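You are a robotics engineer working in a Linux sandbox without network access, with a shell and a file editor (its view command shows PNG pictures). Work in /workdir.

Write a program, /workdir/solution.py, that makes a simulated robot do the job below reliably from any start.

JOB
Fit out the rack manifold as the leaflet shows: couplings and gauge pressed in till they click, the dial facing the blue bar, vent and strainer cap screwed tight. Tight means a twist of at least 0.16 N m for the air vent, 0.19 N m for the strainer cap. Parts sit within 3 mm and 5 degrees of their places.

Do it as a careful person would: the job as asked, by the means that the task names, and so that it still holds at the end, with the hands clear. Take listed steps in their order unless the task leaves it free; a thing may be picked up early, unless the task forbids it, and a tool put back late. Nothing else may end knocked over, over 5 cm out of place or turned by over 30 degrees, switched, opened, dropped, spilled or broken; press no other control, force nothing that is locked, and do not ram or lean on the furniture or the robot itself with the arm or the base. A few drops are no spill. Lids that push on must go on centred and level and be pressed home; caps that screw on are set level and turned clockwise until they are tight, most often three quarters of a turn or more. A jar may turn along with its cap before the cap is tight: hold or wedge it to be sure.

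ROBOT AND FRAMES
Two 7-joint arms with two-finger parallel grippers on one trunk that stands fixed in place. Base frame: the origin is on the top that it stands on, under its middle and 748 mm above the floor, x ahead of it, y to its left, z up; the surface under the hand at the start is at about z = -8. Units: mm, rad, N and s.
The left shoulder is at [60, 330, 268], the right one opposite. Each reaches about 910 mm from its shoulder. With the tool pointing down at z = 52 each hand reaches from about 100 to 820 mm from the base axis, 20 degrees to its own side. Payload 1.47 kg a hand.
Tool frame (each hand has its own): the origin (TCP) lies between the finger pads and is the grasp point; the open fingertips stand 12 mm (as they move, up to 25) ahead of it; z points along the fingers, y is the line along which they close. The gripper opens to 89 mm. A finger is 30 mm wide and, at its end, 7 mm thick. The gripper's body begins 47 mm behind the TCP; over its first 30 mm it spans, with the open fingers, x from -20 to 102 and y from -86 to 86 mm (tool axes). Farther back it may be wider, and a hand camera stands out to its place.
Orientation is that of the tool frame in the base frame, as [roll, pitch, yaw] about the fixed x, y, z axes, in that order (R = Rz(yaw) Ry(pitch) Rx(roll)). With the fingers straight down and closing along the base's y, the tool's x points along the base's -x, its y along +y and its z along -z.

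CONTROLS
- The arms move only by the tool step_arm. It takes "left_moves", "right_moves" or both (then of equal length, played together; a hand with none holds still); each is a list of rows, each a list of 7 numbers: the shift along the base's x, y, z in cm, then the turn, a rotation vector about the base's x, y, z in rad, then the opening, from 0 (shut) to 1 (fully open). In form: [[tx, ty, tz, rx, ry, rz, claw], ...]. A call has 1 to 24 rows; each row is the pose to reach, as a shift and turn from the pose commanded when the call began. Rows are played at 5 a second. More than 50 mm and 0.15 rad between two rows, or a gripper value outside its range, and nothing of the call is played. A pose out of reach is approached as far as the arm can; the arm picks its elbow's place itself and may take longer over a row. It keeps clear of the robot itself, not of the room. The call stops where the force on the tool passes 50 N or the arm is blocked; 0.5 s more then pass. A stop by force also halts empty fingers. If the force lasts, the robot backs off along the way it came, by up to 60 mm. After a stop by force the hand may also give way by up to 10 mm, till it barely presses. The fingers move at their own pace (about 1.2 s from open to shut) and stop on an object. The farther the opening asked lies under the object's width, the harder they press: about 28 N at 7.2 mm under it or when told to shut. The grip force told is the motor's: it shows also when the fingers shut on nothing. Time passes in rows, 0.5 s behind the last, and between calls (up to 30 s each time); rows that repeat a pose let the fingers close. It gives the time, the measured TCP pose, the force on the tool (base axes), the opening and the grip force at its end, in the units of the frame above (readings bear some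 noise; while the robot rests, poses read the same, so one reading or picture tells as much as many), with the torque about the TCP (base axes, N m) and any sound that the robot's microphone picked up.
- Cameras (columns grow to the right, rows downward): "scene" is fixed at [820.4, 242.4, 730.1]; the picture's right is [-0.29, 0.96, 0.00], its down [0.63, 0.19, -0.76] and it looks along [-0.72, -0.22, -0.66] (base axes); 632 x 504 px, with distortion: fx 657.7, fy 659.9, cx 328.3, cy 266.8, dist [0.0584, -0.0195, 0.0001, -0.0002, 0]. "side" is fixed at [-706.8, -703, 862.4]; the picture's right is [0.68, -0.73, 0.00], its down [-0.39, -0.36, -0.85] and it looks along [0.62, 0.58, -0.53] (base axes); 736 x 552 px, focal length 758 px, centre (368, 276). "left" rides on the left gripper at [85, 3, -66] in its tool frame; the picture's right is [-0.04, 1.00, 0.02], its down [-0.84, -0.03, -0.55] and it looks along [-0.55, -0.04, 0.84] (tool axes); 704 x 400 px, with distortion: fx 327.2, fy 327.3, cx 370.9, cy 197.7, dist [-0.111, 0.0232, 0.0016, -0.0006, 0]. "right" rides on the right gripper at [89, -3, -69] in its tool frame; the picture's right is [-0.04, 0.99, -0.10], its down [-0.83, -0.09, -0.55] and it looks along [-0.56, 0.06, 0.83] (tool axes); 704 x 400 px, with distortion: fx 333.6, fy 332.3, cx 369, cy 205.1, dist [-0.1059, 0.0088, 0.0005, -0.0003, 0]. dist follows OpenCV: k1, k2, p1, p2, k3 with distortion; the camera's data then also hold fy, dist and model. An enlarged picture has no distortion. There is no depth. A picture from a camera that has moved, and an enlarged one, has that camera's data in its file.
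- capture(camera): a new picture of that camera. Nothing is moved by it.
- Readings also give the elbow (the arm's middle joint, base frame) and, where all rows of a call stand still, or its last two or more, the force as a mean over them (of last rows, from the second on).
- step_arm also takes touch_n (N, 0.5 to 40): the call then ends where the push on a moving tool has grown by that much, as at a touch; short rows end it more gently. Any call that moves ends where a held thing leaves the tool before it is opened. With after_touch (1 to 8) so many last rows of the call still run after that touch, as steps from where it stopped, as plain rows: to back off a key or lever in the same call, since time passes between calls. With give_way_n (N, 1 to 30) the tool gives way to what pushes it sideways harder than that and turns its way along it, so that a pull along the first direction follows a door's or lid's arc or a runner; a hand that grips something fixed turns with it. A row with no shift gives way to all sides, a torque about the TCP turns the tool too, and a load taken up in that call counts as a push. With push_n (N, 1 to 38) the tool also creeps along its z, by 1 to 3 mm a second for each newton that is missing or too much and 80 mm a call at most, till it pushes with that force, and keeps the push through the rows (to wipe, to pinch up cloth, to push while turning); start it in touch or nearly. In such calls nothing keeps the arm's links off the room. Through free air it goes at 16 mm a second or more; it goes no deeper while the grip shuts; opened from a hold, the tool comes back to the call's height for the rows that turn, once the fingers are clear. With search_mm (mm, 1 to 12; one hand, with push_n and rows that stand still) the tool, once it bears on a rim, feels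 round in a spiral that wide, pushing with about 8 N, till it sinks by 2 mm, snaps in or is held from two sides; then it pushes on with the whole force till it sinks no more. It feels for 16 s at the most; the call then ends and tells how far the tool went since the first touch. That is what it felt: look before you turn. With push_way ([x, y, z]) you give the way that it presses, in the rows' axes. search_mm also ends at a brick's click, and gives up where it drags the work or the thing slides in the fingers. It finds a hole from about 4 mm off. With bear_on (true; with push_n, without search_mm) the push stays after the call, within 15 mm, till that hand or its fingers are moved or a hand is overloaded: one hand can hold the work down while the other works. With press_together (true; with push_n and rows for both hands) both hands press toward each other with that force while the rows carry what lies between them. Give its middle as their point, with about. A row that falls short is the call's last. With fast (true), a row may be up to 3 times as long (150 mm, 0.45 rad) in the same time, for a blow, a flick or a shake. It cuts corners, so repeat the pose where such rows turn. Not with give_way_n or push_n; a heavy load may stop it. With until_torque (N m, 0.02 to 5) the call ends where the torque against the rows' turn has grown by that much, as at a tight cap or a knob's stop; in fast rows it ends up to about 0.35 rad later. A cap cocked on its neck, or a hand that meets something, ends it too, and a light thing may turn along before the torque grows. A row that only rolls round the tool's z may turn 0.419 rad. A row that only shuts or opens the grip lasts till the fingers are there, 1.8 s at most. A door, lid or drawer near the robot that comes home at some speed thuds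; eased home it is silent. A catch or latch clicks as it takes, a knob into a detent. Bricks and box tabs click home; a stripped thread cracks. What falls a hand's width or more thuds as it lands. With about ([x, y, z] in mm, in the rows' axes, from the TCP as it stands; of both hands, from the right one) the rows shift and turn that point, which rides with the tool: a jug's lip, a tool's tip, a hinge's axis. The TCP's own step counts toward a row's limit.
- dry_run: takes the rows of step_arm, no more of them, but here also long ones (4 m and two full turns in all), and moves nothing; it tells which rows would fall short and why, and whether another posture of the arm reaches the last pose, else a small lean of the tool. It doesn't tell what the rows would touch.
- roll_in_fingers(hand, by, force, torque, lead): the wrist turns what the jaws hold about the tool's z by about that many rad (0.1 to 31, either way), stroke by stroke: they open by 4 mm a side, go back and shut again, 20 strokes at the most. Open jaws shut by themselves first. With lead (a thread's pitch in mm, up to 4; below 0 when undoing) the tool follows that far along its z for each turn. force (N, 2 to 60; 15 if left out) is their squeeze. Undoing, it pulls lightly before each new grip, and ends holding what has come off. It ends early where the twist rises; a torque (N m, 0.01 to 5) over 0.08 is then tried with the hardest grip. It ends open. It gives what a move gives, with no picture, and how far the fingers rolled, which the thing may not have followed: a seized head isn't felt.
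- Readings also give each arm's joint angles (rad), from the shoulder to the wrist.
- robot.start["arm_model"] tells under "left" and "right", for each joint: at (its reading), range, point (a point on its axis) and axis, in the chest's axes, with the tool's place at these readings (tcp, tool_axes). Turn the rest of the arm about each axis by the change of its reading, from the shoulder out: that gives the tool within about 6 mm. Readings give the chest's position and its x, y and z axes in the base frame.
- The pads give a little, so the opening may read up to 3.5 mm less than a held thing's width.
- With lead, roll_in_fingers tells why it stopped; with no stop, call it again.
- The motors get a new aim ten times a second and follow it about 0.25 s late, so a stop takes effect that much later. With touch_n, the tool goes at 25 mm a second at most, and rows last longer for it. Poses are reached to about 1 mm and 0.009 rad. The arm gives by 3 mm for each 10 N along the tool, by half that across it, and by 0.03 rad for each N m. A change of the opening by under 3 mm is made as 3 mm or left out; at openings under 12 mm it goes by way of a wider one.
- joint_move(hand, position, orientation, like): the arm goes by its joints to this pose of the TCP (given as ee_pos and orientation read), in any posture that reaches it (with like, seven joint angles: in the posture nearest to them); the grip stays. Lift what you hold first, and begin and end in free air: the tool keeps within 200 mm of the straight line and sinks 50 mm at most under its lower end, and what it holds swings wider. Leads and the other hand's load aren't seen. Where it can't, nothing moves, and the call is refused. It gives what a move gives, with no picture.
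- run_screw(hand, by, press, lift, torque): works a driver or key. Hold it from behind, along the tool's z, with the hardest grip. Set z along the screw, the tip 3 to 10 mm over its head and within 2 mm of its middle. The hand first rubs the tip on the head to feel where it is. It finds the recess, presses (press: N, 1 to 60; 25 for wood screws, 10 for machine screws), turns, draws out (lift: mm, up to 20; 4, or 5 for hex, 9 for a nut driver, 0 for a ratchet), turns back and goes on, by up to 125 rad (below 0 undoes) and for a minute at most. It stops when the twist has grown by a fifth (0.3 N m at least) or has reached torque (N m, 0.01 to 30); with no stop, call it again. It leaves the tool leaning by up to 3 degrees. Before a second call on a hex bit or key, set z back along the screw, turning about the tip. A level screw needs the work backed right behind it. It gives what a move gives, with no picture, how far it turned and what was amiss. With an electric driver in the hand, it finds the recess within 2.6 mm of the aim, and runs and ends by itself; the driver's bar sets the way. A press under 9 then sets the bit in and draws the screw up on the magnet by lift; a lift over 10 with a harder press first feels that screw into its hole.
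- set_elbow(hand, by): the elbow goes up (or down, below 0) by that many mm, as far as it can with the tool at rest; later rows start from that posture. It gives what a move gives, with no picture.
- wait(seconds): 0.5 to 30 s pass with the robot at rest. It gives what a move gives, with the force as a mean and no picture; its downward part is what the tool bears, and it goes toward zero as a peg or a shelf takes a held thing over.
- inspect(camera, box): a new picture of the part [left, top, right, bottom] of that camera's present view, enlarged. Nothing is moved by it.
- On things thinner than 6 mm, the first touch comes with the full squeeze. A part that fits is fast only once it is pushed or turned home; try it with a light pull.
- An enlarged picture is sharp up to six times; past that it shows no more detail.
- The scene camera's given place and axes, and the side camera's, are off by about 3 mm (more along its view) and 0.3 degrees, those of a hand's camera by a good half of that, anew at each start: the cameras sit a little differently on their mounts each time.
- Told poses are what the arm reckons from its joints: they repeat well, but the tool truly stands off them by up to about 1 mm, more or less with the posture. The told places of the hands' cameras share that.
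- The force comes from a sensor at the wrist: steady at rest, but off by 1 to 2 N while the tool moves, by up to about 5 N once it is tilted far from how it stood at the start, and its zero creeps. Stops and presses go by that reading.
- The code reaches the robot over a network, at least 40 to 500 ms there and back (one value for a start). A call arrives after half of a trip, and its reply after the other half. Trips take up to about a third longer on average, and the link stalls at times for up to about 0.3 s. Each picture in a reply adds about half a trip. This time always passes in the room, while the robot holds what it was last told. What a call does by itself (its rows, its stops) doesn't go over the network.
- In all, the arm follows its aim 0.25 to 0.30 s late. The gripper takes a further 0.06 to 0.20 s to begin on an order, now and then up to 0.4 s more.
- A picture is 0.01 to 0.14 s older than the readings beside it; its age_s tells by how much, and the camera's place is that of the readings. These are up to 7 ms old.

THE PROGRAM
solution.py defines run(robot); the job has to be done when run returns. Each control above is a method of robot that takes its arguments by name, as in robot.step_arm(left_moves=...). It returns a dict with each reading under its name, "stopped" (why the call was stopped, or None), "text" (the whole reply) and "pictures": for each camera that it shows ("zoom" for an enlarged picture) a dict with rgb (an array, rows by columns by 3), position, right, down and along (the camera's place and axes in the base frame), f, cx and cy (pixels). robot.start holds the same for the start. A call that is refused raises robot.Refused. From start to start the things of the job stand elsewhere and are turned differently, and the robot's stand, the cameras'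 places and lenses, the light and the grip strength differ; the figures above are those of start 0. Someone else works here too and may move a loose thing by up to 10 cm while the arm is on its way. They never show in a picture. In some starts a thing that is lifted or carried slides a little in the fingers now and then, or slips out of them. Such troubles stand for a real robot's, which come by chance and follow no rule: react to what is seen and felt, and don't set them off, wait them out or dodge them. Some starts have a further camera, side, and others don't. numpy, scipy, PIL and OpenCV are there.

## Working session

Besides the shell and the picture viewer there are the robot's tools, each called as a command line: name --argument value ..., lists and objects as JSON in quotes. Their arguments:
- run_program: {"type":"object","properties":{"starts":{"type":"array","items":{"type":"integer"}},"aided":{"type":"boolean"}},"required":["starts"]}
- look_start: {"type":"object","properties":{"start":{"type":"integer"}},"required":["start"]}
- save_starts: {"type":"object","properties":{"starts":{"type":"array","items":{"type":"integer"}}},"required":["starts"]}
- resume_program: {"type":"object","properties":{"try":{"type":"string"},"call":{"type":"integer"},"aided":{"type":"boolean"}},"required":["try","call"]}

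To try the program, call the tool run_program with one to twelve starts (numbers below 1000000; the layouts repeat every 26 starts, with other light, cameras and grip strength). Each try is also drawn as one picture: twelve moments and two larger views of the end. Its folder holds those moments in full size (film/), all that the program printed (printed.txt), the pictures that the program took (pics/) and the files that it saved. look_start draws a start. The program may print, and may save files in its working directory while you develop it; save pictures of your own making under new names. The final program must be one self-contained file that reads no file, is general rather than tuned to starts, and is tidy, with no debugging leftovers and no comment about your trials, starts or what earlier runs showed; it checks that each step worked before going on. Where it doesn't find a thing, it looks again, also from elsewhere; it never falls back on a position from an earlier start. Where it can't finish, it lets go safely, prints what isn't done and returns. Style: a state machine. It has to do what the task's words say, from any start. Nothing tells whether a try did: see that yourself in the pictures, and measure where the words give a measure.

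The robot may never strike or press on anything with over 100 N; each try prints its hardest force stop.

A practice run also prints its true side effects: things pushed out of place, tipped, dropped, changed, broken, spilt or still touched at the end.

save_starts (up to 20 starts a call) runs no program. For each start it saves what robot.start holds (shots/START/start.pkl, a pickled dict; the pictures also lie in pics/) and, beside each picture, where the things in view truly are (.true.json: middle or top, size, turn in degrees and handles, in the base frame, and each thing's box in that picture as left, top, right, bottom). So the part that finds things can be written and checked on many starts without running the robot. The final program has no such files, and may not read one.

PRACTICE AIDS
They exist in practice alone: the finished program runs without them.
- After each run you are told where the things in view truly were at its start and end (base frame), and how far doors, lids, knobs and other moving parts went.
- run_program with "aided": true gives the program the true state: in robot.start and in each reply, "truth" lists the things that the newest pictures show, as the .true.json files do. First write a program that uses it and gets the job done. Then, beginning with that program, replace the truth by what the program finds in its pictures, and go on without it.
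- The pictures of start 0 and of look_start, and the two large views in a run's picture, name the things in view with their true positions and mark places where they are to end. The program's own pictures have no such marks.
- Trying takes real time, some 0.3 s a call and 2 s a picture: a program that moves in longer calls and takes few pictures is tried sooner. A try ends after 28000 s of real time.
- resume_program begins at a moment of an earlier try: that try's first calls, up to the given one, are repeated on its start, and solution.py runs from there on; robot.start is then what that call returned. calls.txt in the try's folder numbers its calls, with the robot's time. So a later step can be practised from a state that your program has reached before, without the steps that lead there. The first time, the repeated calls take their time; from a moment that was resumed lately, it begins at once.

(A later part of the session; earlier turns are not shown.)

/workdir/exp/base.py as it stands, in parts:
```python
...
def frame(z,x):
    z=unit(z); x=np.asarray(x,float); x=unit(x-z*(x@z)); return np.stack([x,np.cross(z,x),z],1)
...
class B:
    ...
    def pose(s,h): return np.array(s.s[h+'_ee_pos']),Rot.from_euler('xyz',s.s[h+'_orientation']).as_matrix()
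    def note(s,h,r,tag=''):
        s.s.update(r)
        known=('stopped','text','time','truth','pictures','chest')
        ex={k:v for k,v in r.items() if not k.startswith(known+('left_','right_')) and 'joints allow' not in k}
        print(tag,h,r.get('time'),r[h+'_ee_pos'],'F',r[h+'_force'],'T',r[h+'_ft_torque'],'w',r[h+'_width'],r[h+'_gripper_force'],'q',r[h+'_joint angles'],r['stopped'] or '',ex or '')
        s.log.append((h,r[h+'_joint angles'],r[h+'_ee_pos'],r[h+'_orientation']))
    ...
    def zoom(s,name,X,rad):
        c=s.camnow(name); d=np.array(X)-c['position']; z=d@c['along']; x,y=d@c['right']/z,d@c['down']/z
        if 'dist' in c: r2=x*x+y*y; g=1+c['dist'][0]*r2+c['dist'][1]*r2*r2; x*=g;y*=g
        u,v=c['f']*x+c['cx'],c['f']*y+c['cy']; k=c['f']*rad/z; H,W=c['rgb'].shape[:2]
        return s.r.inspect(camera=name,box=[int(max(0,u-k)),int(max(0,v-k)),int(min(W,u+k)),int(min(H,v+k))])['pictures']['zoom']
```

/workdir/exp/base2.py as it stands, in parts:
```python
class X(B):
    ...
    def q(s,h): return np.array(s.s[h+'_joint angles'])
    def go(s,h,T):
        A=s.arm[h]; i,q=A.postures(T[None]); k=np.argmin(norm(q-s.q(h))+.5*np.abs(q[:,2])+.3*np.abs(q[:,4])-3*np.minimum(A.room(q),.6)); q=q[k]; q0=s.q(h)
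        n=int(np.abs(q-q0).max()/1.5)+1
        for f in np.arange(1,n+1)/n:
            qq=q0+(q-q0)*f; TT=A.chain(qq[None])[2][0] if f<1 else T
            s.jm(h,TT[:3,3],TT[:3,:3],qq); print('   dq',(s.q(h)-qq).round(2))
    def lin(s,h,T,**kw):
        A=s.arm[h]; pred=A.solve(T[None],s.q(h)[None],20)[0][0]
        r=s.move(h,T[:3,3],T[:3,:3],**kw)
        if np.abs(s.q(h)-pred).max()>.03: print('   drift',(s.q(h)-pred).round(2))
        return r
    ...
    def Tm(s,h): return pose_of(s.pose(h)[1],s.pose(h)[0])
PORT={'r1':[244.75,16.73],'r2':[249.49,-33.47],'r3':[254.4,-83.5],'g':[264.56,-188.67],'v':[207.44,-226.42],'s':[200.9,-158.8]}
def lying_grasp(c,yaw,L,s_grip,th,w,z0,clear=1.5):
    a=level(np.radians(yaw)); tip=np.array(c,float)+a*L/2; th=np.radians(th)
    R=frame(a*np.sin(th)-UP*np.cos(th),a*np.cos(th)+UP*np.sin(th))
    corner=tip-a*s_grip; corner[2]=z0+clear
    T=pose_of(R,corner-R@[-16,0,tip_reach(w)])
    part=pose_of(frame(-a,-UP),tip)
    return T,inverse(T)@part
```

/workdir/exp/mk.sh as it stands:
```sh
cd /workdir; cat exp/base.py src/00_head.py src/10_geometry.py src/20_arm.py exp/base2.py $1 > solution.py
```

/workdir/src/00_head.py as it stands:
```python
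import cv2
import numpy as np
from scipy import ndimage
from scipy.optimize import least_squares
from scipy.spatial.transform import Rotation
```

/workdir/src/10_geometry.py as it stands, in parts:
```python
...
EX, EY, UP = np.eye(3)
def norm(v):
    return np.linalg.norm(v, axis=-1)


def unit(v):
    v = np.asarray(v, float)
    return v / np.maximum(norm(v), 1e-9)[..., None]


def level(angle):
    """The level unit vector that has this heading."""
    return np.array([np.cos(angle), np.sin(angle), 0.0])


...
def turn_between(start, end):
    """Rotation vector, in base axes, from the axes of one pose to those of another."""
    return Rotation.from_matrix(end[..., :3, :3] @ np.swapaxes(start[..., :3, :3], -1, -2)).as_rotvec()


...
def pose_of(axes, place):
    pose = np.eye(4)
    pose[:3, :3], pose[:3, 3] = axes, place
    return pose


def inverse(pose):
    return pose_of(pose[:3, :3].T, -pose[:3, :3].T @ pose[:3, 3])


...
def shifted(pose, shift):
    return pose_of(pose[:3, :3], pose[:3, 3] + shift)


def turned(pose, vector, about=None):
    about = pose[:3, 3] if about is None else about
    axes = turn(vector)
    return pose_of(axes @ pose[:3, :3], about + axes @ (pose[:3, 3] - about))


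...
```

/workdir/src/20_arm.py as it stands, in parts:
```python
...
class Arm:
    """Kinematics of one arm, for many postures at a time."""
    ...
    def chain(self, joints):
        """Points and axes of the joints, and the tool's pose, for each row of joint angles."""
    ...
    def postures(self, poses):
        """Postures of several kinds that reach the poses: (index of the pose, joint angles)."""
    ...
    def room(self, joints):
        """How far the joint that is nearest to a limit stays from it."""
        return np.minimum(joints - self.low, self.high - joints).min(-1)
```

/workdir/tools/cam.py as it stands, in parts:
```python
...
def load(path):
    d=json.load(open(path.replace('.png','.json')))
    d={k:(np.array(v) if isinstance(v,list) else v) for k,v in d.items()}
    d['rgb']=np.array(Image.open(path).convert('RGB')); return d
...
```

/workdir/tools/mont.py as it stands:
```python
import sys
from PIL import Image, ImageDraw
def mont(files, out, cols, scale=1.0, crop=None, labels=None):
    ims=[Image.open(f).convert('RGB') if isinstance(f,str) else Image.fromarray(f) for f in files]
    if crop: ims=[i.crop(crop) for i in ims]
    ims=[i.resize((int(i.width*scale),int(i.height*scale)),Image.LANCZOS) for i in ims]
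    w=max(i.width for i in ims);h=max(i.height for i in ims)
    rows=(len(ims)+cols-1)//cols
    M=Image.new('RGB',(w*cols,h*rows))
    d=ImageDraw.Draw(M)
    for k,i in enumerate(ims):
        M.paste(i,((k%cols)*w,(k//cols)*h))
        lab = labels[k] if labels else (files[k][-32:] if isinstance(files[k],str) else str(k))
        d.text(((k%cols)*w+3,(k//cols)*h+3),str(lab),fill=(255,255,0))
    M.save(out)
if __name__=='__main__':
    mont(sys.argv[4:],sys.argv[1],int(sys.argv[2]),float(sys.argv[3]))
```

run_program --starts '[0]' --aided true

```text
start 0: the program ran to its end; ended at 46 s after 28 calls; force stops 0; side effects: mf red is still touched; picture: runs/007_start0/film.png
truly, at the start (base frame, mm): mesh strainer middle [165.0, -204.0, 16.0], turned 114.0 degrees; blue port coupling middle [120.0, 71.0, 3.0], turned 153.0 degrees; blue port coupling middle [263.0, 164.0, 3.0], turned 79.0 degrees; blue port coupling middle [106.0, -14.0, 3.0], turned 46.0 degrees; red port coupling middle [318.0, 253.0, 3.0], turned 46.0 degrees; red port coupling middle [269.0, 379.0, 3.0], turned 96.0 degrees; red port coupling middle [39.0, 236.0, 3.0], turned 109.0 degrees; strainer cap middle [97.0, -213.0, 4.0], turned -113.0 degrees; air vent middle [200.0, -343.0, 5.0], turned -55.0 degrees; push-in gauge middle [62.0, -134.0, 2.0], turned -7.0 degrees; manifold leaflet middle [481.0, -8.0, 128.0], turned -95.0 degrees; thread tape roll middle [577.0, 299.0, -1.0], turned -106.0 degrees
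truly, at the end (base frame, mm): mesh strainer middle [165.0, -204.0, 16.0], turned 114.0 degrees; blue port coupling middle [120.0, 71.0, 3.0], turned 153.0 degrees; blue port coupling middle [263.0, 164.0, 3.0], turned 79.0 degrees; blue port coupling middle [106.0, -14.0, 3.0], turned 46.0 degrees; red port coupling middle [244.0, 17.0, 74.0], turned 100.0 degrees; red port coupling middle [269.0, 379.0, 3.0], turned 96.0 degrees; red port coupling middle [39.0, 236.0, 3.0], turned 109.0 degrees; strainer cap middle [97.0, -213.0, 4.0], turned -113.0 degrees; air vent middle [200.0, -343.0, 5.0], turned -55.0 degrees; push-in gauge middle [62.0, -134.0, 2.0], turned -7.0 degrees; manifold leaflet middle [481.0, -8.0, 128.0], turned -95.0 degrees; thread tape roll middle [577.0, 299.0, -1.0], turned -106.0 degrees
 2.265]  
   dq [-0.05  0.    0.04  0.    0.01 -0.02 -0.01]
 left 19.8 [302.8, 236.9, 50.2] F [0.0, -0.6, 0.6] T [-0.03, 0.07, 0.06] w 45.6 0.1 q [0.997, 0.021, 0.038, 2.848, -1.138, 1.058, 2.838]  
   drift [-0.03  0.01  0.03 -0.    0.    0.    0.  ]
 left 21.7 [303.2, 237.4, 20.2] F [-0.3, -0.9, 0.8] T [0.01, 0.04, 0.07] w 45.3 0.0 q [0.986, 0.168, 0.03, 2.812, -1.218, 1.014, 2.955]  
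 left 24.0 [303.1, 237.5, 20.3] F [-0.1, -1.0, 0.7] T [0.01, 0.04, 0.07] w 22.0 27.8 q [0.986, 0.166, 0.03, 2.812, -1.218, 1.014, 2.953]  
 left 25.9 [302.6, 238.1, 170.2] F [-0.5, -1.0, -0.1] T [0.01, 0.04, 0.05] w 22.0 28.1 q [1.082, -0.499, 0.03, 2.873, -0.901, 1.34, 2.398]  
   drift [ 0.07  0.   -0.07 -0.   -0.02  0.03  0.02]
jm left 28.0 [243.0, 33.8, 203.0] F [-1.3, -1.0, -2.0] T [-0.01, -0.16, 0.14] w 22.0 28.1 q [1.333, -0.831, -0.538, 2.965, -0.115, 0.41, 2.618]  
   dq [-0.04  0.02  0.05 -0.    0.1  -0.01 -0.07]
 left 29.7 [242.8, 34.5, 107.6] F [-0.9, -1.1, -2.6] T [-0.01, -0.11, 0.09] w 22.0 27.6 q [1.663, -0.517, -0.916, 3.068, -0.009, -0.066, 2.405]  
   drift [ 0.   -0.    0.01 -0.    0.06  0.   -0.04]
touch left 32.1 [242.8, 34.6, 103.9] F [-0.8, -1.2, -2.6] T [0.01, -0.1, 0.09] w 22.0 28.0 q [1.695, -0.506, -0.948, 3.068, -0.003, -0.086, 2.395] stopped in row 4 (left hand): the force on the tool changed by as much as was asked; the commanded pose now lies on the row's line, as far along as the tool got 
   drift [-0.17 -0.04  0.17 -0.   -0.01  0.09  0.04]
push5 left 34.9 [243.1, 34.4, 103.7] F [-3.3, 2.1, 5.0] T [0.0, -0.03, 0.06] w 22.0 28.4 q [1.703, -0.51, -0.96, 3.068, -0.002, -0.089, 2.386]  
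push10 left 37.4 [243.3, 34.1, 103.6] F [-4.6, 3.2, 8.4] T [0.01, 0.02, 0.04] w 22.0 28.0 q [1.712, -0.51, -0.969, 3.068, 0.0, -0.091, 2.382]  
push16 left 39.9 [243.5, 32.5, 96.0] F [-6.1, 2.4, 16.4] T [-0.22, 0.06, 0.02] w 22.0 27.7 q [1.817, -0.489, -1.077, 3.07, 0.007, -0.157, 2.351]  
   drift [ 0.1   0.02 -0.11  0.    0.01 -0.06 -0.03]
push24 left 42.4 [243.8, 32.4, 95.1] F [-8.8, 5.4, 24.9] T [-0.37, 0.15, -0.02] w 22.3 28.4 q [1.841, -0.492, -1.107, 3.07, 0.007, -0.169, 2.34]  
push35 left 44.8 [243.0, 30.6, 78.0] F [-9.9, 0.7, 27.8] T [-0.31, 0.12, 0.0] w 22.0 27.7 q [2.072, -0.466, -1.335, 3.063, 0.014, -0.271, 2.304]  
   drift [ 0.23  0.03 -0.23 -0.01  0.01 -0.1  -0.04]
[242.89173536  34.41020701 102.56129353] {'name': 'red port coupling', 'centre': [244.0, 17.0, 74.0], 'size': [22.0, 22.0, 55.0], 'yaw': 100.0, 'tilt': 6, 'foot_top_z': [45.0, 102.0]}
```

```bash
cd /workdir && rm -f view/*; python3 tools/mont.py view/m1.png 4 0.65 $(ls runs/007_start0/pics/*.png | grep -v 000_)
```

```text
(no output)
```

View /workdir/view/m1.png

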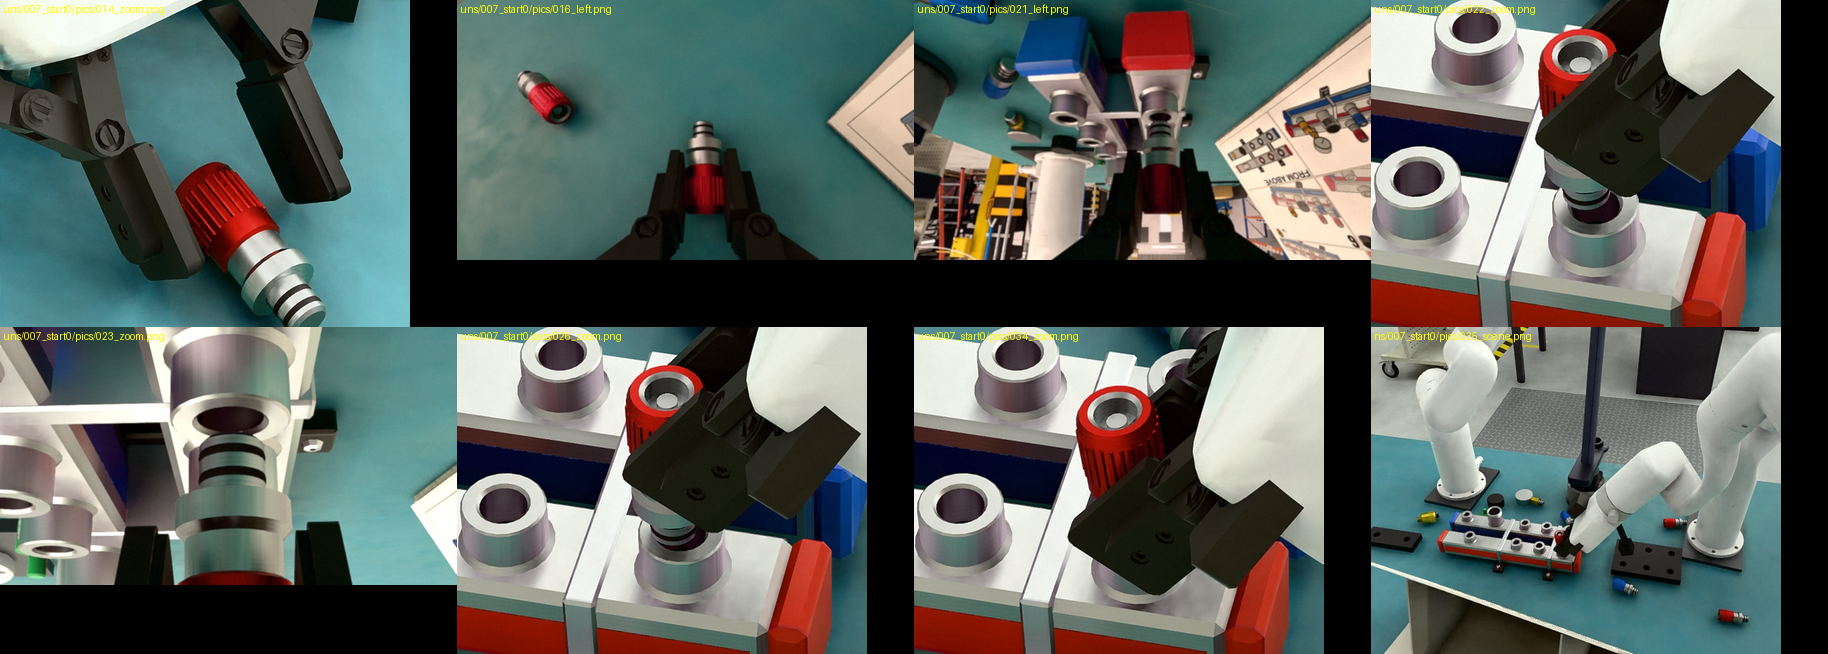

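```bash
cd /workdir && rm -f view/*; python3 - <<'E'
s=open('exp/base.py').read()
s=s.replace("""'q',r[h+'_joint angles'],r['stopped'] or '',ex or '')""","""(r['stopped'] or '')[:150],ex or '') if tag not in('','jm') or r['stopped'] or ex else None""")
open('exp/base.py','w').write(s)
s=open('exp/base2.py').read()
s=s.replace("; print('   dq',(s.q(h)-qq).round(2))","").replace(">.03: print",">.25: print")
s+='''
def best(b,h,Ts):
    A=b.arm[h]; i,q=A.postures(np.array(Ts)); k=np.argmax(np.minimum(A.room(q),.5)+np.minimum(np.abs(q[:,5]),.7)-.1*np.abs(q[:,2])-.05*norm(q-b.q(h))); print('posture',i[k],q[k].round(2)); return Ts[i[k]]
def tr(b,name,near):
    ts=[t for t in b.r.capture(camera='scene')['truth'] if name in t['name']]
    t=min(ts,key=lambda t:norm(np.array(t['centre'][:2])-near[:2])) if ts else None; print('TRUTH',t and (t['centre'],t['yaw'],t['tilt'],t['foot_top_z']))
def down(p,az): return pose_of(frame([0,0,-1],level(np.radians(az))),p)
'''
open('exp/base2.py','w').write(s)
E
cat > exp/e3.py <<'E'
def run(robot):
    b=X(robot,-8); h='left'
    b.go('right',pose_of(frame([0,0,-1],[-1,0,0]),[300,-450,350]))
    for c,yaw,port,mode in (([318,253,3],46,'r3',0),([263,164,3],79,'r1',1)):
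        T,G=lying_grasp(c,yaw,55,38,50,22,-8)
        b.go(h,shifted(T,[0,0,200])); b.lin(h,shifted(T,[0,0,30]),w=45); b.lin(h,T,step=8,touch_n=6)
        b.lin(h,T,w=10,hold=3,tag='grip'); b.lin(h,shifted(T,[0,0,200]))
        Q=best(b,h,[pose_of(frame(UP,level(np.radians(a))),[*PORT[port],53.5])@inverse(G) for a in (-174,-129,-84,-39,6)]); P=np.array([*PORT[port],53.5])
        b.go(h,shifted(Q,[0,0,100])); b.lin(h,shifted(Q,[0,0,5]),hold=2,tag='hover')
        if mode==0:
            b.lin(h,shifted(Q,[0,0,-14]),step=1.5,touch_n=4,tag='touch')
            b.lin(h,b.T(h),hold=3,push_n=8,push_way=[0,0,-1],search_mm=3,tag='search')
        else:
            b.lin(h,shifted(Q,[0,0,-8]),step=1,give_way_n=2,hold=3,tag='give')
            b.lin(h,shifted(b.Tm(h),[0,0,-3]),step=1,give_way_n=2,hold=3,tag='give')
        print(Q[:3,3]); tr(b,'coupling',P); b.cmd[h]=b.pose(h)
        b.lin(h,b.T(h),w=36,hold=3,tag='open'); tr(b,'coupling',P); b.lin(h,shifted(b.T(h),[0,0,100]))
        b.zoom('scene',P+[0,0,20],45)
        D=down(P+[0,0,50+24.2],180)
        b.go(h,shifted(D,[0,0,80])); b.lin(h,shifted(D,[0,0,10]),w=0,hold=4,tag='above')
        b.lin(h,shifted(D,[0,0,-14]),step=1.5,touch_n=3,tag='touch')
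        for f in (5,10,16,24,30,38):
            r=b.lin(h,b.T(h),hold=6,push_n=f,tag=f'push{f}')
        b.lin(h,shifted(D,[0,0,80]),tag='up'); b.zoom('scene',P+[0,0,20],45); tr(b,'coupling',P)
E
sh exp/mk.sh exp/e3.py
```

```text
(no output)
```

run_program --starts '[0]' --aided true

```text
start 0: the program ran to its end; ended at 123 s after 67 calls; force stops 0; side effects: none; picture: runs/008_start0/film.png
truly, at the start (base frame, mm): mesh strainer middle [165.0, -204.0, 16.0], turned 114.0 degrees; blue port coupling middle [120.0, 71.0, 3.0], turned 153.0 degrees; blue port coupling middle [263.0, 164.0, 3.0], turned 79.0 degrees; blue port coupling middle [106.0, -14.0, 3.0], turned 46.0 degrees; red port coupling middle [318.0, 253.0, 3.0], turned 46.0 degrees; red port coupling middle [269.0, 379.0, 3.0], turned 96.0 degrees; red port coupling middle [39.0, 236.0, 3.0], turned 109.0 degrees; strainer cap middle [97.0, -213.0, 4.0], turned -113.0 degrees; air vent middle [200.0, -343.0, 5.0], turned -55.0 degrees; push-in gauge middle [62.0, -134.0, 2.0], turned -7.0 degrees; manifold leaflet middle [481.0, -8.0, 128.0], turned -95.0 degrees; thread tape roll middle [577.0, 299.0, -1.0], turned -106.0 degrees
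truly, at the end (base frame, mm): mesh strainer middle [165.0, -204.0, 16.0], turned 114.0 degrees; blue port coupling middle [120.0, 71.0, 3.0], turned 153.0 degrees; blue port coupling middle [360.0, -32.0, 3.0], turned -146.0 degrees; blue port coupling middle [106.0, -14.0, 3.0], turned 46.0 degrees; red port coupling middle [254.0, -81.0, 74.0], turned 54.0 degrees; red port coupling middle [269.0, 379.0, 3.0], turned 96.0 degrees; red port coupling middle [39.0, 236.0, 3.0], turned 109.0 degrees; strainer cap middle [97.0, -213.0, 4.0], turned -113.0 degrees; air vent middle [200.0, -343.0, 5.0], turned -55.0 degrees; push-in gauge middle [62.0, -134.0, 2.0], turned -7.0 degrees; manifold leaflet middle [481.0, -8.0, 128.0], turned -95.0 degrees
 the row's line, as far along as th 
push5 left 53.9 [255.1, -84.0, 127.6] F [-1.2, 0.3, 5.4] T [0.04, 0.02, 0.01] w 0.0 21.9  
push10 left 55.9 [254.8, -85.6, 127.0] F [-1.5, -0.3, 9.7] T [0.05, 0.04, 0.01] w 0.0 22.1  
push16 left 58.0 [255.2, -87.5, 126.1] F [-3.0, -0.7, 15.4] T [0.07, 0.11, 0.0] w 0.0 21.9  
push24 left 60.1 [255.2, -88.8, 125.8] F [-5.3, 2.9, 25.4] T [0.2, 0.17, 0.01] w 0.0 22.0  
push30 left 62.2 [255.1, -88.8, 125.7] F [-6.2, 4.9, 29.6] T [0.27, 0.19, 0.0] w 0.0 21.9  
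push38 left 64.4 [254.9, -89.0, 125.6] F [-8.3, 9.0, 37.8] T [0.4, 0.19, -0.03] w 0.0 22.1  
up left 65.6 [254.1, -78.2, 187.0] F [0.2, -0.4, 0.2] T [0.06, 0.03, 0.02] w 0.0 22.5  
TRUTH ([254.0, -81.0, 74.0], 54.0, 2, [46.0, 102.0])
 left 78.5 [259.5, 144.9, 31.1] F [0.7, 0.0, 2.0] T [-0.24, 0.13, 0.09] w 45.0 0.0 stopped in row 4 (left hand): the force on the tool changed by as much as was asked; the commanded pose now lies on the row's line, as far along as th 
grip left 80.0 [260.7, 143.7, 26.3] F [0.8, 2.4, 17.8] T [-1.5, 0.46, -0.03] w 22.0 27.7  
posture 0 [ 0.77  0.24 -0.06  2.19  0.52  1.28  0.51]
hover left 87.5 [263.1, 18.6, 104.9] F [0.6, 0.2, -0.8] T [-0.01, 0.08, 0.03] w 22.0 27.7  
give left 91.4 [262.7, 21.4, 101.4] F [0.9, 0.1, 0.0] T [0.04, 0.15, -0.02] w 22.0 27.8  
give left 94.1 [262.2, 24.4, 107.9] F [0.9, -0.2, -0.9] T [0.03, 0.1, 0.0] w 22.0 28.1  
[263.28575021  18.67818585 100.14180295]
TRUTH ([237.0, 22.0, 90.0], -3.0, 4, [62.0, 118.0])
open left 96.2 [262.4, 24.1, 107.6] F [0.9, -0.3, -0.3] T [0.02, 0.14, -0.02] w 36.0 0.0  
TRUTH ([254.0, -81.0, 74.0], 54.0, 2, [46.0, 102.0])
above left 104.8 [244.7, 17.0, 137.8] F [-0.2, -0.1, 0.5] T [0.02, -0.02, 0.01] w 0.0 21.4  
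touch left 108.6 [244.7, 17.2, 113.4] F [-0.4, -0.3, 0.5] T [0.03, -0.05, 0.01] w 0.0 21.7  
push5 left 110.7 [245.0, 16.7, 99.9] F [-0.5, -0.5, 0.6] T [0.07, -0.06, 0.01] w 0.0 21.6  
push10 left 112.8 [245.6, 16.3, 79.4] F [-3.7, 4.1, 14.7] T [0.14, 0.08, 0.02] w 0.0 22.1  
push16 left 114.9 [245.6, 16.3, 79.4] F [-4.3, 5.3, 17.2] T [0.16, 0.12, 0.0] w 0.0 21.6  
push24 left 117.0 [245.6, 16.2, 79.4] F [-5.6, 7.4, 22.3] T [0.2, 0.14, 0.01] w 0.0 21.8  
push30 left 119.1 [245.6, 16.2, 79.4] F [-7.5, 10.4, 29.8] T [0.29, 0.17, 0.01] w 0.0 21.5  
push38 left 121.2 [245.6, 16.2, 79.4] F [-9.9, 14.8, 39.7] T [0.34, 0.22, 0.0] w 0.0 21.7  
up left 122.8 [243.7, 17.7, 191.9] F [-0.3, -0.1, 0.5] T [0.01, -0.05, 0.01] w 0.0 21.8  
TRUTH ([254.0, -81.0, 74.0], 54.0, 2, [46.0, 102.0])
```

```bash
cd /workdir && d=$(ls -d runs/* | tail -1); head -c 3800 $d/printed.txt;  python3 tools/mont.py view/m1.png 4 0.6 $(ls $d/pics/*zoom.png)
```

```text
grip left 23.6 [304.4, 239.6, 21.6] F [-0.6, -1.0, 0.8] T [0.03, 0.0, 0.04] w 22.0 27.7  
posture 1 [0.81 0.14 0.04 2.38 1.04 0.82 0.91]
hover left 30.6 [265.9, -68.6, 104.9] F [0.0, -1.0, -2.2] T [0.03, 0.1, -0.05] w 22.0 28.2  
touch left 32.5 [266.3, -68.8, 101.0] F [0.0, 0.1, -1.7] T [-0.01, 0.1, -0.02] w 22.0 27.9 stopped in row 6 (left hand): the force on the tool changed by as much as was asked; the commanded pose now lies on the row's line, as far along as th 
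search left 37.2 [266.7, -67.4, 95.1] F [0.4, -0.5, -1.5] T [-0.04, 0.08, 0.0] w 22.0 27.6 stopped in row 4 (left hand): it sank and bears again, or is held from two sides; the commanded pose is now the measured one {'the left tool went since the first touch': [0.2, 1.4, -5.7]}
[266.12917924 -69.01566991 100.14180295]
TRUTH ([254.0, -82.0, 75.0], 54.0, 1, [48.0, 103.0])
open left 39.2 [266.7, -67.4, 95.1] F [-0.2, -0.7, -1.3] T [-0.01, 0.09, -0.01] w 36.0 0.1  
TRUTH ([254.0, -82.0, 75.0], 54.0, 1, [48.0, 103.0])
above left 49.3 [254.4, -83.0, 137.6] F [-0.4, -0.3, 0.4] T [0.04, -0.06, 0.01] w 0.0 22.4  
touch left 51.8 [255.0, -83.7, 127.6] F [-0.6, 0.1, 0.7] T [0.01, -0.02, 0.01] w 0.0 22.0 stopped in row 9 (left hand): the force on the tool changed by as much as was asked; the commanded pose now lies on the row's line, as far along as th 
push5 left 53.9 [255.1, -84.0, 127.6] F [-1.2, 0.3, 5.4] T [0.04, 0.02, 0.01] w 0.0 21.9  
push10 left 55.9 [254.8, -85.6, 127.0] F [-1.5, -0.3, 9.7] T [0.05, 0.04, 0.01] w 0.0 22.1  
push16 left 58.0 [255.2, -87.5, 126.1] F [-3.0, -0.7, 15.4] T [0.07, 0.11, 0.0] w 0.0 21.9  
push24 left 60.1 [255.2, -88.8, 125.8] F [-5.3, 2.9, 25.4] T [0.2, 0.17, 0.01] w 0.0 22.0  
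push30 left 62.2 [255.1, -88.8, 125.7] F [-6.2, 4.9, 29.6] T [0.27, 0.19, 0.0] w 0.0 21.9  
push38 left 64.4 [254.9, -89.0, 125.6] F [-8.3, 9.0, 37.8] T [0.4, 0.19, -0.03] w 0.0 22.1  
up left 65.6 [254.1, -78.2, 187.0] F [0.2, -0.4, 0.2] T [0.06, 0.03, 0.02] w 0.0 22.5  
TRUTH ([254.0, -81.0, 74.0], 54.0, 2, [46.0, 102.0])
 left 78.5 [259.5, 144.9, 31.1] F [0.7, 0.0, 2.0] T [-0.24, 0.13, 0.09] w 45.0 0.0 stopped in row 4 (left hand): the force on the tool changed by as much as was asked; the commanded pose now lies on the row's line, as far along as th 
grip left 80.0 [260.7, 143.7, 26.3] F [0.8, 2.4, 17.8] T [-1.5, 0.46, -0.03] w 22.0 27.7  
posture 0 [ 0.77  0.24 -0.06  2.19  0.52  1.28  0.51]
hover left 87.5 [263.1, 18.6, 104.9] F [0.6, 0.2, -0.8] T [-0.01, 0.08, 0.03] w 22.0 27.7  
give left 91.4 [262.7, 21.4, 101.4] F [0.9, 0.1, 0.0] T [0.04, 0.15, -0.02] w 22.0 27.8  
give left 94.1 [262.2, 24.4, 107.9] F [0.9, -0.2, -0.9] T [0.03, 0.1, 0.0] w 22.0 28.1  
[263.28575021  18.67818585 100.14180295]
TRUTH ([237.0, 22.0, 90.0], -3.0, 4, [62.0, 118.0])
open left 96.2 [262.4, 24.1, 107.6] F [0.9, -0.3, -0.3] T [0.02, 0.14, -0.02] w 36.0 0.0  
TRUTH ([254.0, -81.0, 74.0], 54.0, 2, [46.0, 102.0])
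above left 104.8 [244.7, 17.0, 137.8] F [-0.2, -0.1, 0.5] T [0.02, -0.02, 0.01] w 0.0 21.4  
touch left 108.6 [244.7, 17.2, 113.4] F [-0.4, -0.3, 0.5] T [0.03, -0.05, 0.01] w 0.0 21.7  
push5 left 110.7 [245.0, 16.7, 99.9] F [-0.5, -0.5, 0.6] T [0.07, -0.06, 0.01] w 0.0 21.6  
push10 left 112.8 [245.6, 16.3, 79.4] F [-3.7, 4.1, 14.7] T [0.14, 0.08, 0.02] w 0.0 22.1  
push16 left 114.9 [245.6, 16.3, 79.4] F [-4.3, 5.3, 17.2] T [0.16, 0.12, 0.0] w 0.0 21.6  
push24 left 117.0 [245.6, 16.2, 79.4] F [-5.6, 7.4, 22.3] T [0.2, 0.14, 0.01] w 0.0 21.8  
push30 left 119.1 [245.6, 16.2, 79.4] F [-7.5, 10.4, 29.8] T [0.29, 0.17, 0.01] w 0.0 21.5  
push38 left 121.2 [245.6, 16.2, 79.4] F [-9.9, 14.8, 39.7] T [0.34, 0.22, 0.0] w 0.0 21.7  
up left 122.8 [243.7, 17.7, 191.9] F [-0.3, -0.1, 0.5] T [0.01, -0.05, 0.01] w 0.0 21.8  
TRUTH ([254.0, -81.0, 74.0], 54.0, 2, [46.0, 102.0])
```

View /workdir/view/m1.png

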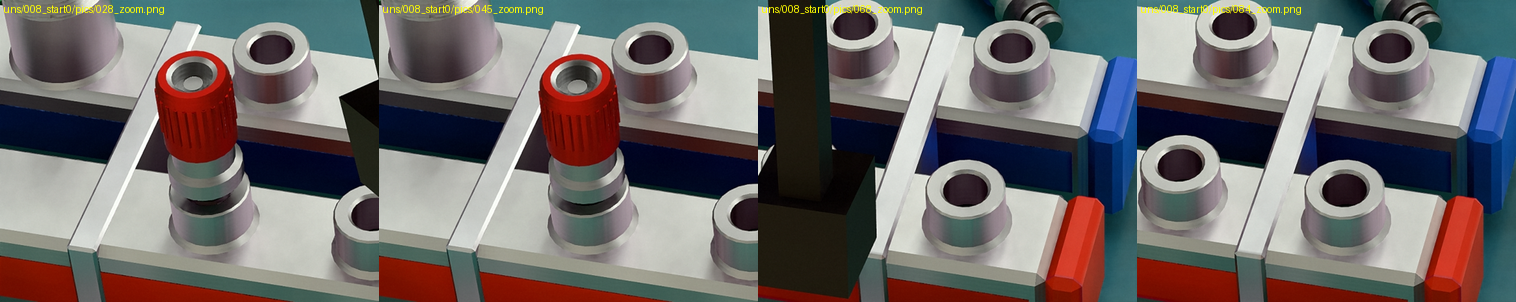

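```bash
cd /workdir && rm -f view/*; cat > exp/e4.py <<'E'
def run(robot):
    b=X(robot,-8); rec=[]
    b.go('right',down([300,-450,350],180))
    for h,port,az in (('left','r1',180),('left','g',90),('right','v',100),('right','r1',200)):
        if h=='right' and port=='v': b.go('left',down([300,350,350],180))
        D=down([*PORT[port],79.4],az)
        b.go(h,shifted(D,[0,0,200])); b.lin(h,shifted(D,[0,0,5]),w=0,hold=4)
        out=unit((D[:3,3]-b.arm[h].shoulder)*[1,1,0]); side=np.cross(UP,out)
        for o,s,z in ((0,0,3),(0,0,-3),(0,0,-7),(-2,0,-7),(-4,0,-7),(-3,1,-7),(-3,-1,-7),(-4,0,-11),(0,0,3)):
            T=shifted(D,out*o+side*s+UP*z); r=b.lin(h,T,step=2,hold=3); rec.append((h,T,b.Tm(h),b.q(h),r[h+'_force'],r[h+'_ft_torque']))
        b.lin(h,shifted(D,[0,0,250]))
    pickle.dump(rec,open('rec.pkl','wb'))
E
sh exp/mk.sh exp/e4.py; grep -n "" runs/008_start0/calls.txt | sed -n 18,36p | tr '\n' ';'
```

```text
18:18 37.4 s capture;19:19 39.2 s step_arm;20:20 39.4 s capture;21:21 40.8 s step_arm;22:22 41.0 s inspect;23:23 43.1 s joint_move;24:24 45.2 s joint_move;25:25 47.4 s joint_move;26:26 49.3 s step_arm;27:27 51.8 s step_arm;28:28 53.9 s step_arm;29:29 55.9 s step_arm;30:30 58.0 s step_arm;31:31 60.1 s step_arm;32:32 62.2 s step_arm;33:33 64.4 s step_arm;34:34 65.6 s step_arm;35:35 65.8 s inspect;36:36 66.1 s capture;
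```

run_program --starts '[0]' --aided true

```text
start 0: the program ran to its end; ended at 120 s after 61 calls; force stops 0; side effects: none; picture: runs/009_start0/film.png
truly, at the start (base frame, mm): mesh strainer middle [165.0, -204.0, 16.0], turned 114.0 degrees; blue port coupling middle [120.0, 71.0, 3.0], turned 153.0 degrees; blue port coupling middle [263.0, 164.0, 3.0], turned 79.0 degrees; blue port coupling middle [106.0, -14.0, 3.0], turned 46.0 degrees; red port coupling middle [318.0, 253.0, 3.0], turned 46.0 degrees; red port coupling middle [269.0, 379.0, 3.0], turned 96.0 degrees; red port coupling middle [39.0, 236.0, 3.0], turned 109.0 degrees; strainer cap middle [97.0, -213.0, 4.0], turned -113.0 degrees; air vent middle [200.0, -343.0, 5.0], turned -55.0 degrees; push-in gauge middle [62.0, -134.0, 2.0], turned -7.0 degrees; manifold leaflet middle [481.0, -8.0, 128.0], turned -95.0 degrees; thread tape roll middle [577.0, 299.0, -1.0], turned -106.0 degrees
truly, at the end (base frame, mm): mesh strainer middle [165.0, -204.0, 16.0], turned 114.0 degrees; blue port coupling middle [120.0, 71.0, 3.0], turned 153.0 degrees; blue port coupling middle [263.0, 164.0, 3.0], turned 79.0 degrees; blue port coupling middle [106.0, -14.0, 3.0], turned 46.0 degrees; red port coupling middle [318.0, 253.0, 3.0], turned 46.0 degrees; red port coupling middle [269.0, 379.0, 3.0], turned 96.0 degrees; red port coupling middle [39.0, 236.0, 3.0], turned 109.0 degrees; strainer cap middle [97.0, -213.0, 4.0], turned -113.0 degrees; air vent middle [200.0, -343.0, 5.0], turned -55.0 degrees; push-in gauge middle [62.0, -134.0, 2.0], turned -7.0 degrees; manifold leaflet middle [481.0, -8.0, 128.0], turned -95.0 degrees; parts carton middle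 [515.0, 495.0, 39.0], turned -54.0 degrees; thread tape roll middle [577.0, 299.0, -1.0], turned -106.0 degrees
   drift [ 0.47 -0.14 -0.72 -0.05 -0.73  0.19  0.48]
```

```bash
cd /workdir && d=$(ls -d runs/* | tail -1); ls $d; cat > tools/fitc.py <<'E'
import sys,glob,pickle
for f in('00_head','10_geometry','20_arm'): exec(open(f'src/{f}.py').read())
np.set_printoptions(suppress=True,linewidth=200,precision=2)
d=pickle.load(open('shots/0/start.pkl','rb')); rec=pickle.load(open(glob.glob(sys.argv[1]+'/**/rec.pkl',recursive=True)[0],'rb'))
A=[];B=[];W=[]
for k,(h,T,Tm,q,F,M) in enumerate(rec):
    arm=Arm(d['arm_model'][h],pose_of(np.eye(3),d['chest position'])); P,D,TT=arm.chain(q[None]); J=np.hstack([np.cross(D[0],TT[0,:3,3]-P[0])/1000,D[0]]).T
    w=np.r_[F,M]; e=np.r_[(Tm-T)[:3,3],turn_between(T,Tm)*200]
    if k%9==0: w0=w; continue
    w=w-w0; A.append(J*(J.T@w)*np.array([1000]*3+[200]*3)[:,None]); B.append(e); W.append(w)
from scipy.optimize import nnls
c=nnls(np.vstack(A),np.concatenate(B))[0]; print(1/c)
for a,b,w in list(zip(A,B,W))[::2]: print(w,b,b-a@c)
E
python3 tools/fitc.py $d
```

```text
calls.txt
film
film.png
pics
printed.txt
rec.pkl
solution.py
[1288.29  458.21  421.03  852.85  220.23 1320.72   39.16]
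[-1.3   1.6   6.8   0.    0.09 -0.02] [ 0.15 -0.43  2.9  -0.32 -0.4   0.32] [-0.51  0.97  0.79  0.7   0.19  0.46]
[-1.    4.6  15.1   0.07  0.12 -0.03] [ 1.16 -2.15  6.9  -0.72 -0.8   0.32] [-1.11  0.48  2.23  1.5   0.59  0.23]
[-1.8  -0.6  13.   -0.03  0.14  0.01] [ 0.81 -3.32  6.9  -1.72 -0.6   0.32] [-0.8   0.85  1.55  0.99  0.94  0.49]
[-2.1   4.3  22.8   0.11  0.17 -0.02] [ 2.18 -3.78 10.9  -1.72 -0.6   0.32] [-1.02  1.28  3.11  2.07  1.69  0.33]
[-1.2   2.    5.7   0.1   0.01  0.01] [ 0.24 -0.13  3.   -0.4  -0.08  0.44] [-0.74  0.63  0.43  0.51  0.04  0.21]
[-2.5   1.9  12.5   0.17  0.03  0.02] [ 0.97 -1.99  7.   -1.   -0.32  0.24] [-0.57  0.78  0.67  1.59 -0.21 -0.14]
[-2.4  -0.8  11.3   0.12  0.03  0.04] [ 0.41 -3.19  7.   -1.8  -0.52  0.24] [-0.14  0.48  0.65  1.14 -0.66 -0.06]
[-2.4   0.6  18.1   0.21  0.06  0.02] [ 1.71 -3.65 11.   -1.8  -0.32  0.24] [-0.94  0.99  0.96  2.44 -0.07 -0.39]
[-2.6  -4.3   8.9  -0.12  0.09 -0.02] [ 0.26 -0.28  2.7  -0.12  0.71 -0.47] [-0.42 -0.3   2.09 -0.27  0.94 -0.12]
[-4.7  -1.   19.7  -0.16  0.06 -0.04] [ 1.9   0.87  6.6   0.41 -0.05 -1.07] [ 0.32 -0.39  4.52 -1.03  0.53 -0.28]
[ 0.4   1.3  17.3  -0.09  0.02 -0.02] [ 3.19  0.52  6.6   0.91 -0.57 -1.07] [-0.05 -0.66  3.89 -0.64  1.08 -0.39]
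[-3.9   2.5  30.6  -0.15  0.09 -0.03] [ 3.54  1.92 10.6   1.04 -0.14 -1.07] [ 0.24 -0.4   6.81 -1.69  1.29 -0.03]
[-2.4  -3.    7.6  -0.07 -0.08 -0.02] [ 0.05  0.07  2.8  -0.21  0.35 -0.09] [-0.26 -1.2   0.6  -1.18  0.86 -0.15]
[-3.   -4.7  15.5  -0.13  0.01 -0.01] [ 0.99  1.83  6.8   0.3   0.11 -0.09] [-0.41 -1.21  1.64 -2.06  1.37 -0.14]
[ 0.5  -0.8  13.   -0.08 -0.02  0.02] [ 2.24  2.15  6.8   1.26 -0.18  0.11] [-0.26 -1.64  0.87 -1.58  1.42  0.11]
[-2.2  -3.1  21.7  -0.17  0.07  0.02] [ 1.93  3.5  10.8   1.38  0.08  0.31] [-0.81 -2.14  2.11 -2.73  2.29  0.09]
```

```bash
cd /workdir && d=$(ls -d runs/* | tail -1); python3 - <<'E'
s=open('tools/fitc.py').read()
s=s.replace("A.append(J*(J.T@w)*np.array([1000]*3+[200]*3)[:,None])","A.append(np.c_[J*(J.T@w)*np.array([1000]*3+[200]*3)[:,None],w*[1,1,0,0,0,0],w*[0,0,1,0,0,0],w*[0,0,0,200,200,200]])").replace("print(1/c)","print(1/c[:7],c[7:])").replace("[::2]","[1::3]")
s=s.replace("if k%9==0: w0=w; continue","if k%9==0: w0=w; e0=e*[1,1,0,1,1,1]; print(e,w); continue\n    e=e-e0")
open('tools/fitc.py','w').write(s)
E
python3 tools/fitc.py $d
```

```text
[ 0.15  0.17 -0.3   0.08 -0.8   0.32] [ 0.   -0.5   0.3   0.07  0.    0.02]
[ 0.04  0.17 -0.6  -0.4  -0.08  0.44] [-0.2  -0.1   0.3   0.02 -0.01  0.01]
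[ 0.16 -0.08  0.1   0.34  0.38 -0.07] [ 0.   -0.3   0.    0.05 -0.01  0.  ]
[-0.05  0.47 -0.2  -0.03  0.42  0.31] [ 0.1  -0.1  -0.4   0.01  0.02  0.  ]
[5537.85 1147.97  719.04  776.54  832.1   708.64     inf] [0.12 0.26 0.03]
[-3.8   5.8  16.7   0.1   0.15  0.  ] [ 0.1 -0.6  6.9 -0.4  0.4 -0. ] [-0.32  0.3   0.25 -0.04  0.03  0.02]
[-1.8  -0.6  13.   -0.03  0.14  0.01] [ 0.66 -3.49  6.9  -1.8   0.2  -0.  ] [-0.67 -0.11  0.16  0.21  0.37  0.08]
[-0.4   0.5   0.1  -0.07 -0.04 -0.02] [-0.2   0.2  -0.2   0.04  0.    0.  ] [-0.05  0.03 -0.14  0.43  0.23  0.15]
[-2.5   1.9  12.5   0.17  0.03  0.02] [ 0.93 -2.16  7.   -0.6  -0.24 -0.2 ] [ 0.16 -0.32  0.14 -0.22 -0.1  -0.34]
[ 0.2  -0.5  10.9   0.11 -0.01 -0.01] [ 2.23 -2.62  7.   -1.   -0.64 -0.2 ] [ 0.37 -0.18  0.12  0.02  0.12 -0.24]
[-2.6  -4.3   8.9  -0.12  0.09 -0.02] [ 0.1  -0.2   2.7  -0.46  0.32 -0.4 ] [-0.27  0.49 -0.14  0.31 -0.06 -0.06]
[-0.3   4.4  17.3  -0.04  0.02 -0.04] [ 3.28  1.9   6.7   1.16 -0.85 -1.  ] [ 0.44  0.18 -0.06 -0.11  0.16 -0.01]
[-3.9   2.5  30.6  -0.15  0.09 -0.03] [ 3.38  2.   10.6   0.7  -0.53 -1.  ] [ 0.12  0.29 -0.36 -0.26  0.29  0.23]
[-4.8  -7.5  17.5  -0.15 -0.02 -0.02] [ 0.1  -0.4   6.8  -0.19 -0.07 -0.4 ] [ 0.17 -0.8  -0.06 -0.09  0.53 -0.35]
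[ 0.5  -0.8  13.   -0.08 -0.02  0.02] [ 2.29  1.68  6.8   1.28 -0.6  -0.2 ] [ 0.33 -1.35 -0.17 -0.09  0.57 -0.25]
[-0.3   0.1   0.    0.   -0.05  0.  ] [ 0.   -0.5  -0.2  -0.22 -0.08  0.  ] [ 0.1  -0.55 -0.2  -0.23  0.24 -0.04]/workdir/tools/fitc.py:13: RuntimeWarning: divide by zero encountered in divide
  c=nnls(np.vstack(A),np.concatenate(B))[0]; print(1/c[:7],c[7:])
```

```bash
cd /workdir && cat >> exp/base2.py <<'E'
def give(b,h):
    P,D,T=b.arm[h].chain(b.q(h)[None]); J=np.hstack([np.cross(D[0],T[0,:3,3]-P[0])/1000,D[0]]).T
    C=J@np.diag(1/np.array([1500,1150,750,780,800,700,800.]))@J.T; C[:3]*=1000; z=T[0,:3,2]
    C[:3,:3]+=.13*(np.eye(3)+np.outer(z,z)); C[3:,3:]+=.03*np.eye(3); return C
def wr(b,h): return np.r_[b.s[h+'_force'],b.s[h+'_ft_torque']]
def press(b,h,fs,w0,at):
    R0=b.T(h)
    for f in fs:
        F=np.array([0,0,f])-(wr(b,h)-w0)[:3]; d=-give(b,h)@np.r_[F,np.cross((at-b.pose(h)[0])/1000,F)]
        r=b.lin(h,shifted(turned(b.T(h),d[3:]),d[:3]),step=2,hold=2,tag=f'press{f}')
        if 'click' in r['text']: print([l for l in r['text'].split('\n') if 'click' in l])
E
cat > exp/e5.py <<'E'
def run(robot):
    b=X(robot,-8); h='left'; P=np.array([254.2,-82,55]); D=down(P+[0,0,48+24.2],180)
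    b.lin(h,shifted(D,[0,0,4]),w=0,hold=3,tag='above'); w0=wr(b,h)
    b.lin(h,shifted(D,[0,0,-14]),step=1.5,touch_n=3,tag='touch')
    press(b,h,(5,10,15,20,25,30,35,40,40,20,0),w0,P)
    b.lin(h,shifted(D,[0,0,30]),tag='up'); b.zoom('scene',P+[0,0,20],45); tr(b,'coupling',P)
    G=down(P+[0,0,22+24.7],180)
    b.lin(h,b.T(h),w=36,hold=3); b.lin(h,G,step=10); b.lin(h,G,w=10,hold=3,tag='grip'); w0=wr(b,h); press(b,h,(-4,-8,0),w0,P); tr(b,'coupling',P)
    b.lin(h,turned(b.T(h),[0,0,.3]),turn=.05,hold=2,tag='turn'); tr(b,'coupling',P)
E
sh exp/mk.sh exp/e5.py
```

```text
(no output)
```

resume_program --try "008_start0" --call 26 --aided true

```text
start 0: the program crashed; ended at 73 s after 14 calls; force stops 0; side effects: none; picture: runs/010_start0/film.png
truly, at the start (base frame, mm): mesh strainer middle [165.0, -204.0, 16.0], turned 114.0 degrees; blue port coupling middle [120.0, 71.0, 3.0], turned 153.0 degrees; blue port coupling middle [263.0, 164.0, 3.0], turned 79.0 degrees; blue port coupling middle [106.0, -14.0, 3.0], turned 46.0 degrees; red port coupling middle [318.0, 253.0, 3.0], turned 46.0 degrees; red port coupling middle [269.0, 379.0, 3.0], turned 96.0 degrees; red port coupling middle [39.0, 236.0, 3.0], turned 109.0 degrees; strainer cap middle [97.0, -213.0, 4.0], turned -113.0 degrees; air vent middle [200.0, -343.0, 5.0], turned -55.0 degrees; push-in gauge middle [62.0, -134.0, 2.0], turned -7.0 degrees; manifold leaflet middle [481.0, -8.0, 128.0], turned -95.0 degrees; thread tape roll middle [577.0, 299.0, -1.0], turned -106.0 degrees
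truly, at the end (base frame, mm): mesh strainer middle [165.0, -204.0, 16.0], turned 114.0 degrees; blue port coupling middle [120.0, 71.0, 3.0], turned 153.0 degrees; blue port coupling middle [263.0, 164.0, 3.0], turned 79.0 degrees; blue port coupling middle [106.0, -14.0, 3.0], turned 46.0 degrees; red port coupling middle [254.0, -82.0, 69.0], turned 54.0 degrees; red port coupling middle [269.0, 379.0, 3.0], turned 96.0 degrees; red port coupling middle [39.0, 236.0, 3.0], turned 109.0 degrees; strainer cap middle [97.0, -213.0, 4.0], turned -113.0 degrees; air vent middle [200.0, -343.0, 5.0], turned -55.0 degrees; push-in gauge middle [62.0, -134.0, 2.0], turned -7.0 degrees; manifold leaflet middle [481.0, -8.0, 128.0], turned -95.0 degrees
above left 50.7 [253.7, -82.5, 131.3] F [-0.5, -0.1, 0.4] T [0.01, -0.07, 0.01] w 0.0 22.6  
touch left 52.3 [253.7, -82.7, 127.5] F [-0.3, -0.1, 1.1] T [0.02, -0.01, 0.0] w 0.0 22.4 stopped in row 4 (left hand): the force on the tool changed by as much as was asked; the commanded pose now lies on the row's line, as far along as th 
press5 left 53.8 [253.4, -82.6, 127.4] F [-0.9, -0.5, 5.4] T [0.0, 0.03, 0.0] w 0.0 21.6  
press10 left 55.3 [253.0, -82.2, 127.1] F [-0.8, -0.9, 8.3] T [0.01, 0.04, 0.0] w 0.0 22.1  
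press15 left 57.0 [253.3, -82.6, 126.5] F [-0.3, -0.5, 14.0] T [-0.02, -0.02, 0.01] w 0.0 22.5  
press20 left 58.6 [253.1, -82.1, 125.6] F [-0.1, -1.0, 18.5] T [-0.02, -0.03, 0.0] w 0.0 22.0  
press25 left 60.4 [253.5, -82.1, 125.2] F [-0.5, -0.5, 23.5] T [-0.05, -0.03, 0.0] w 0.0 22.2  
press30 left 62.0 [253.2, -82.2, 121.1] F [1.1, -1.8, 24.5] T [-0.11, -0.11, 0.02] w 0.0 21.6  {'heard': 'snap'}
press35 left 63.9 [253.2, -82.5, 121.0] F [0.8, -2.8, 31.9] T [-0.06, -0.05, 0.02] w 0.0 21.7  
press40 left 65.6 [253.2, -82.5, 120.9] F [-0.7, -0.3, 39.7] T [0.01, -0.01, 0.03] w 0.0 22.3  
press40 left 66.9 [253.2, -82.5, 120.9] F [-1.2, 1.0, 41.7] T [0.0, 0.02, 0.04] w 0.0 22.2  
press20 left 69.4 [253.2, -82.5, 121.0] F [0.2, -2.3, 20.0] T [-0.04, 0.04, 0.04] w 0.0 22.0  
press0 left 72.1 [253.5, -83.1, 121.2] F [-0.1, -0.2, 0.5] T [0.02, 0.0, 0.01] w 0.0 22.0  
up left 73.0 [253.7, -81.9, 157.2] F [-0.1, -0.1, 0.4] T [0.0, -0.03, 0.02] w 0.0 22.4  
Traceback (most recent call last):
  File "solution.py", line 375, in run
    b.lin(h,shifted(D,[0,0,30]),tag='up'); b.zoom('scene',P+[0,0,20],45); tr(b,'coupling',P)
                                           ~~~~~~^^^^^^^^^^^^^^^^^^^^^^^
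  File "solution.py", line 53, in zoom
    c=s.camnow(name); d=np.array(X)-c['position']; z=d@c['along']; x,y=d@c['right']/z,d@c['down']/z
  File "solution.py", line 47, in camnow
    c=dict(s.r.start['pictures'][name])
           ~~~~~~~~~~~~~~~~~~~~~^^^^^^
KeyError: 'scene'
```

```bash
cd /workdir && d=$(ls -d runs/* | tail -1); head -5 $d/printed.txt
```

```text
above left 50.7 [253.7, -82.5, 131.3] F [-0.5, -0.1, 0.4] T [0.01, -0.07, 0.01] w 0.0 22.6  
touch left 52.3 [253.7, -82.7, 127.5] F [-0.3, -0.1, 1.1] T [0.02, -0.01, 0.0] w 0.0 22.4 stopped in row 4 (left hand): the force on the tool changed by as much as was asked; the commanded pose now lies on the row's line, as far along as th 
press5 left 53.8 [253.4, -82.6, 127.4] F [-0.9, -0.5, 5.4] T [0.0, 0.03, 0.0] w 0.0 21.6  
press10 left 55.3 [253.0, -82.2, 127.1] F [-0.8, -0.9, 8.3] T [0.01, 0.04, 0.0] w 0.0 22.1  
press15 left 57.0 [253.3, -82.6, 126.5] F [-0.3, -0.5, 14.0] T [-0.02, -0.02, 0.01] w 0.0 22.5  
```

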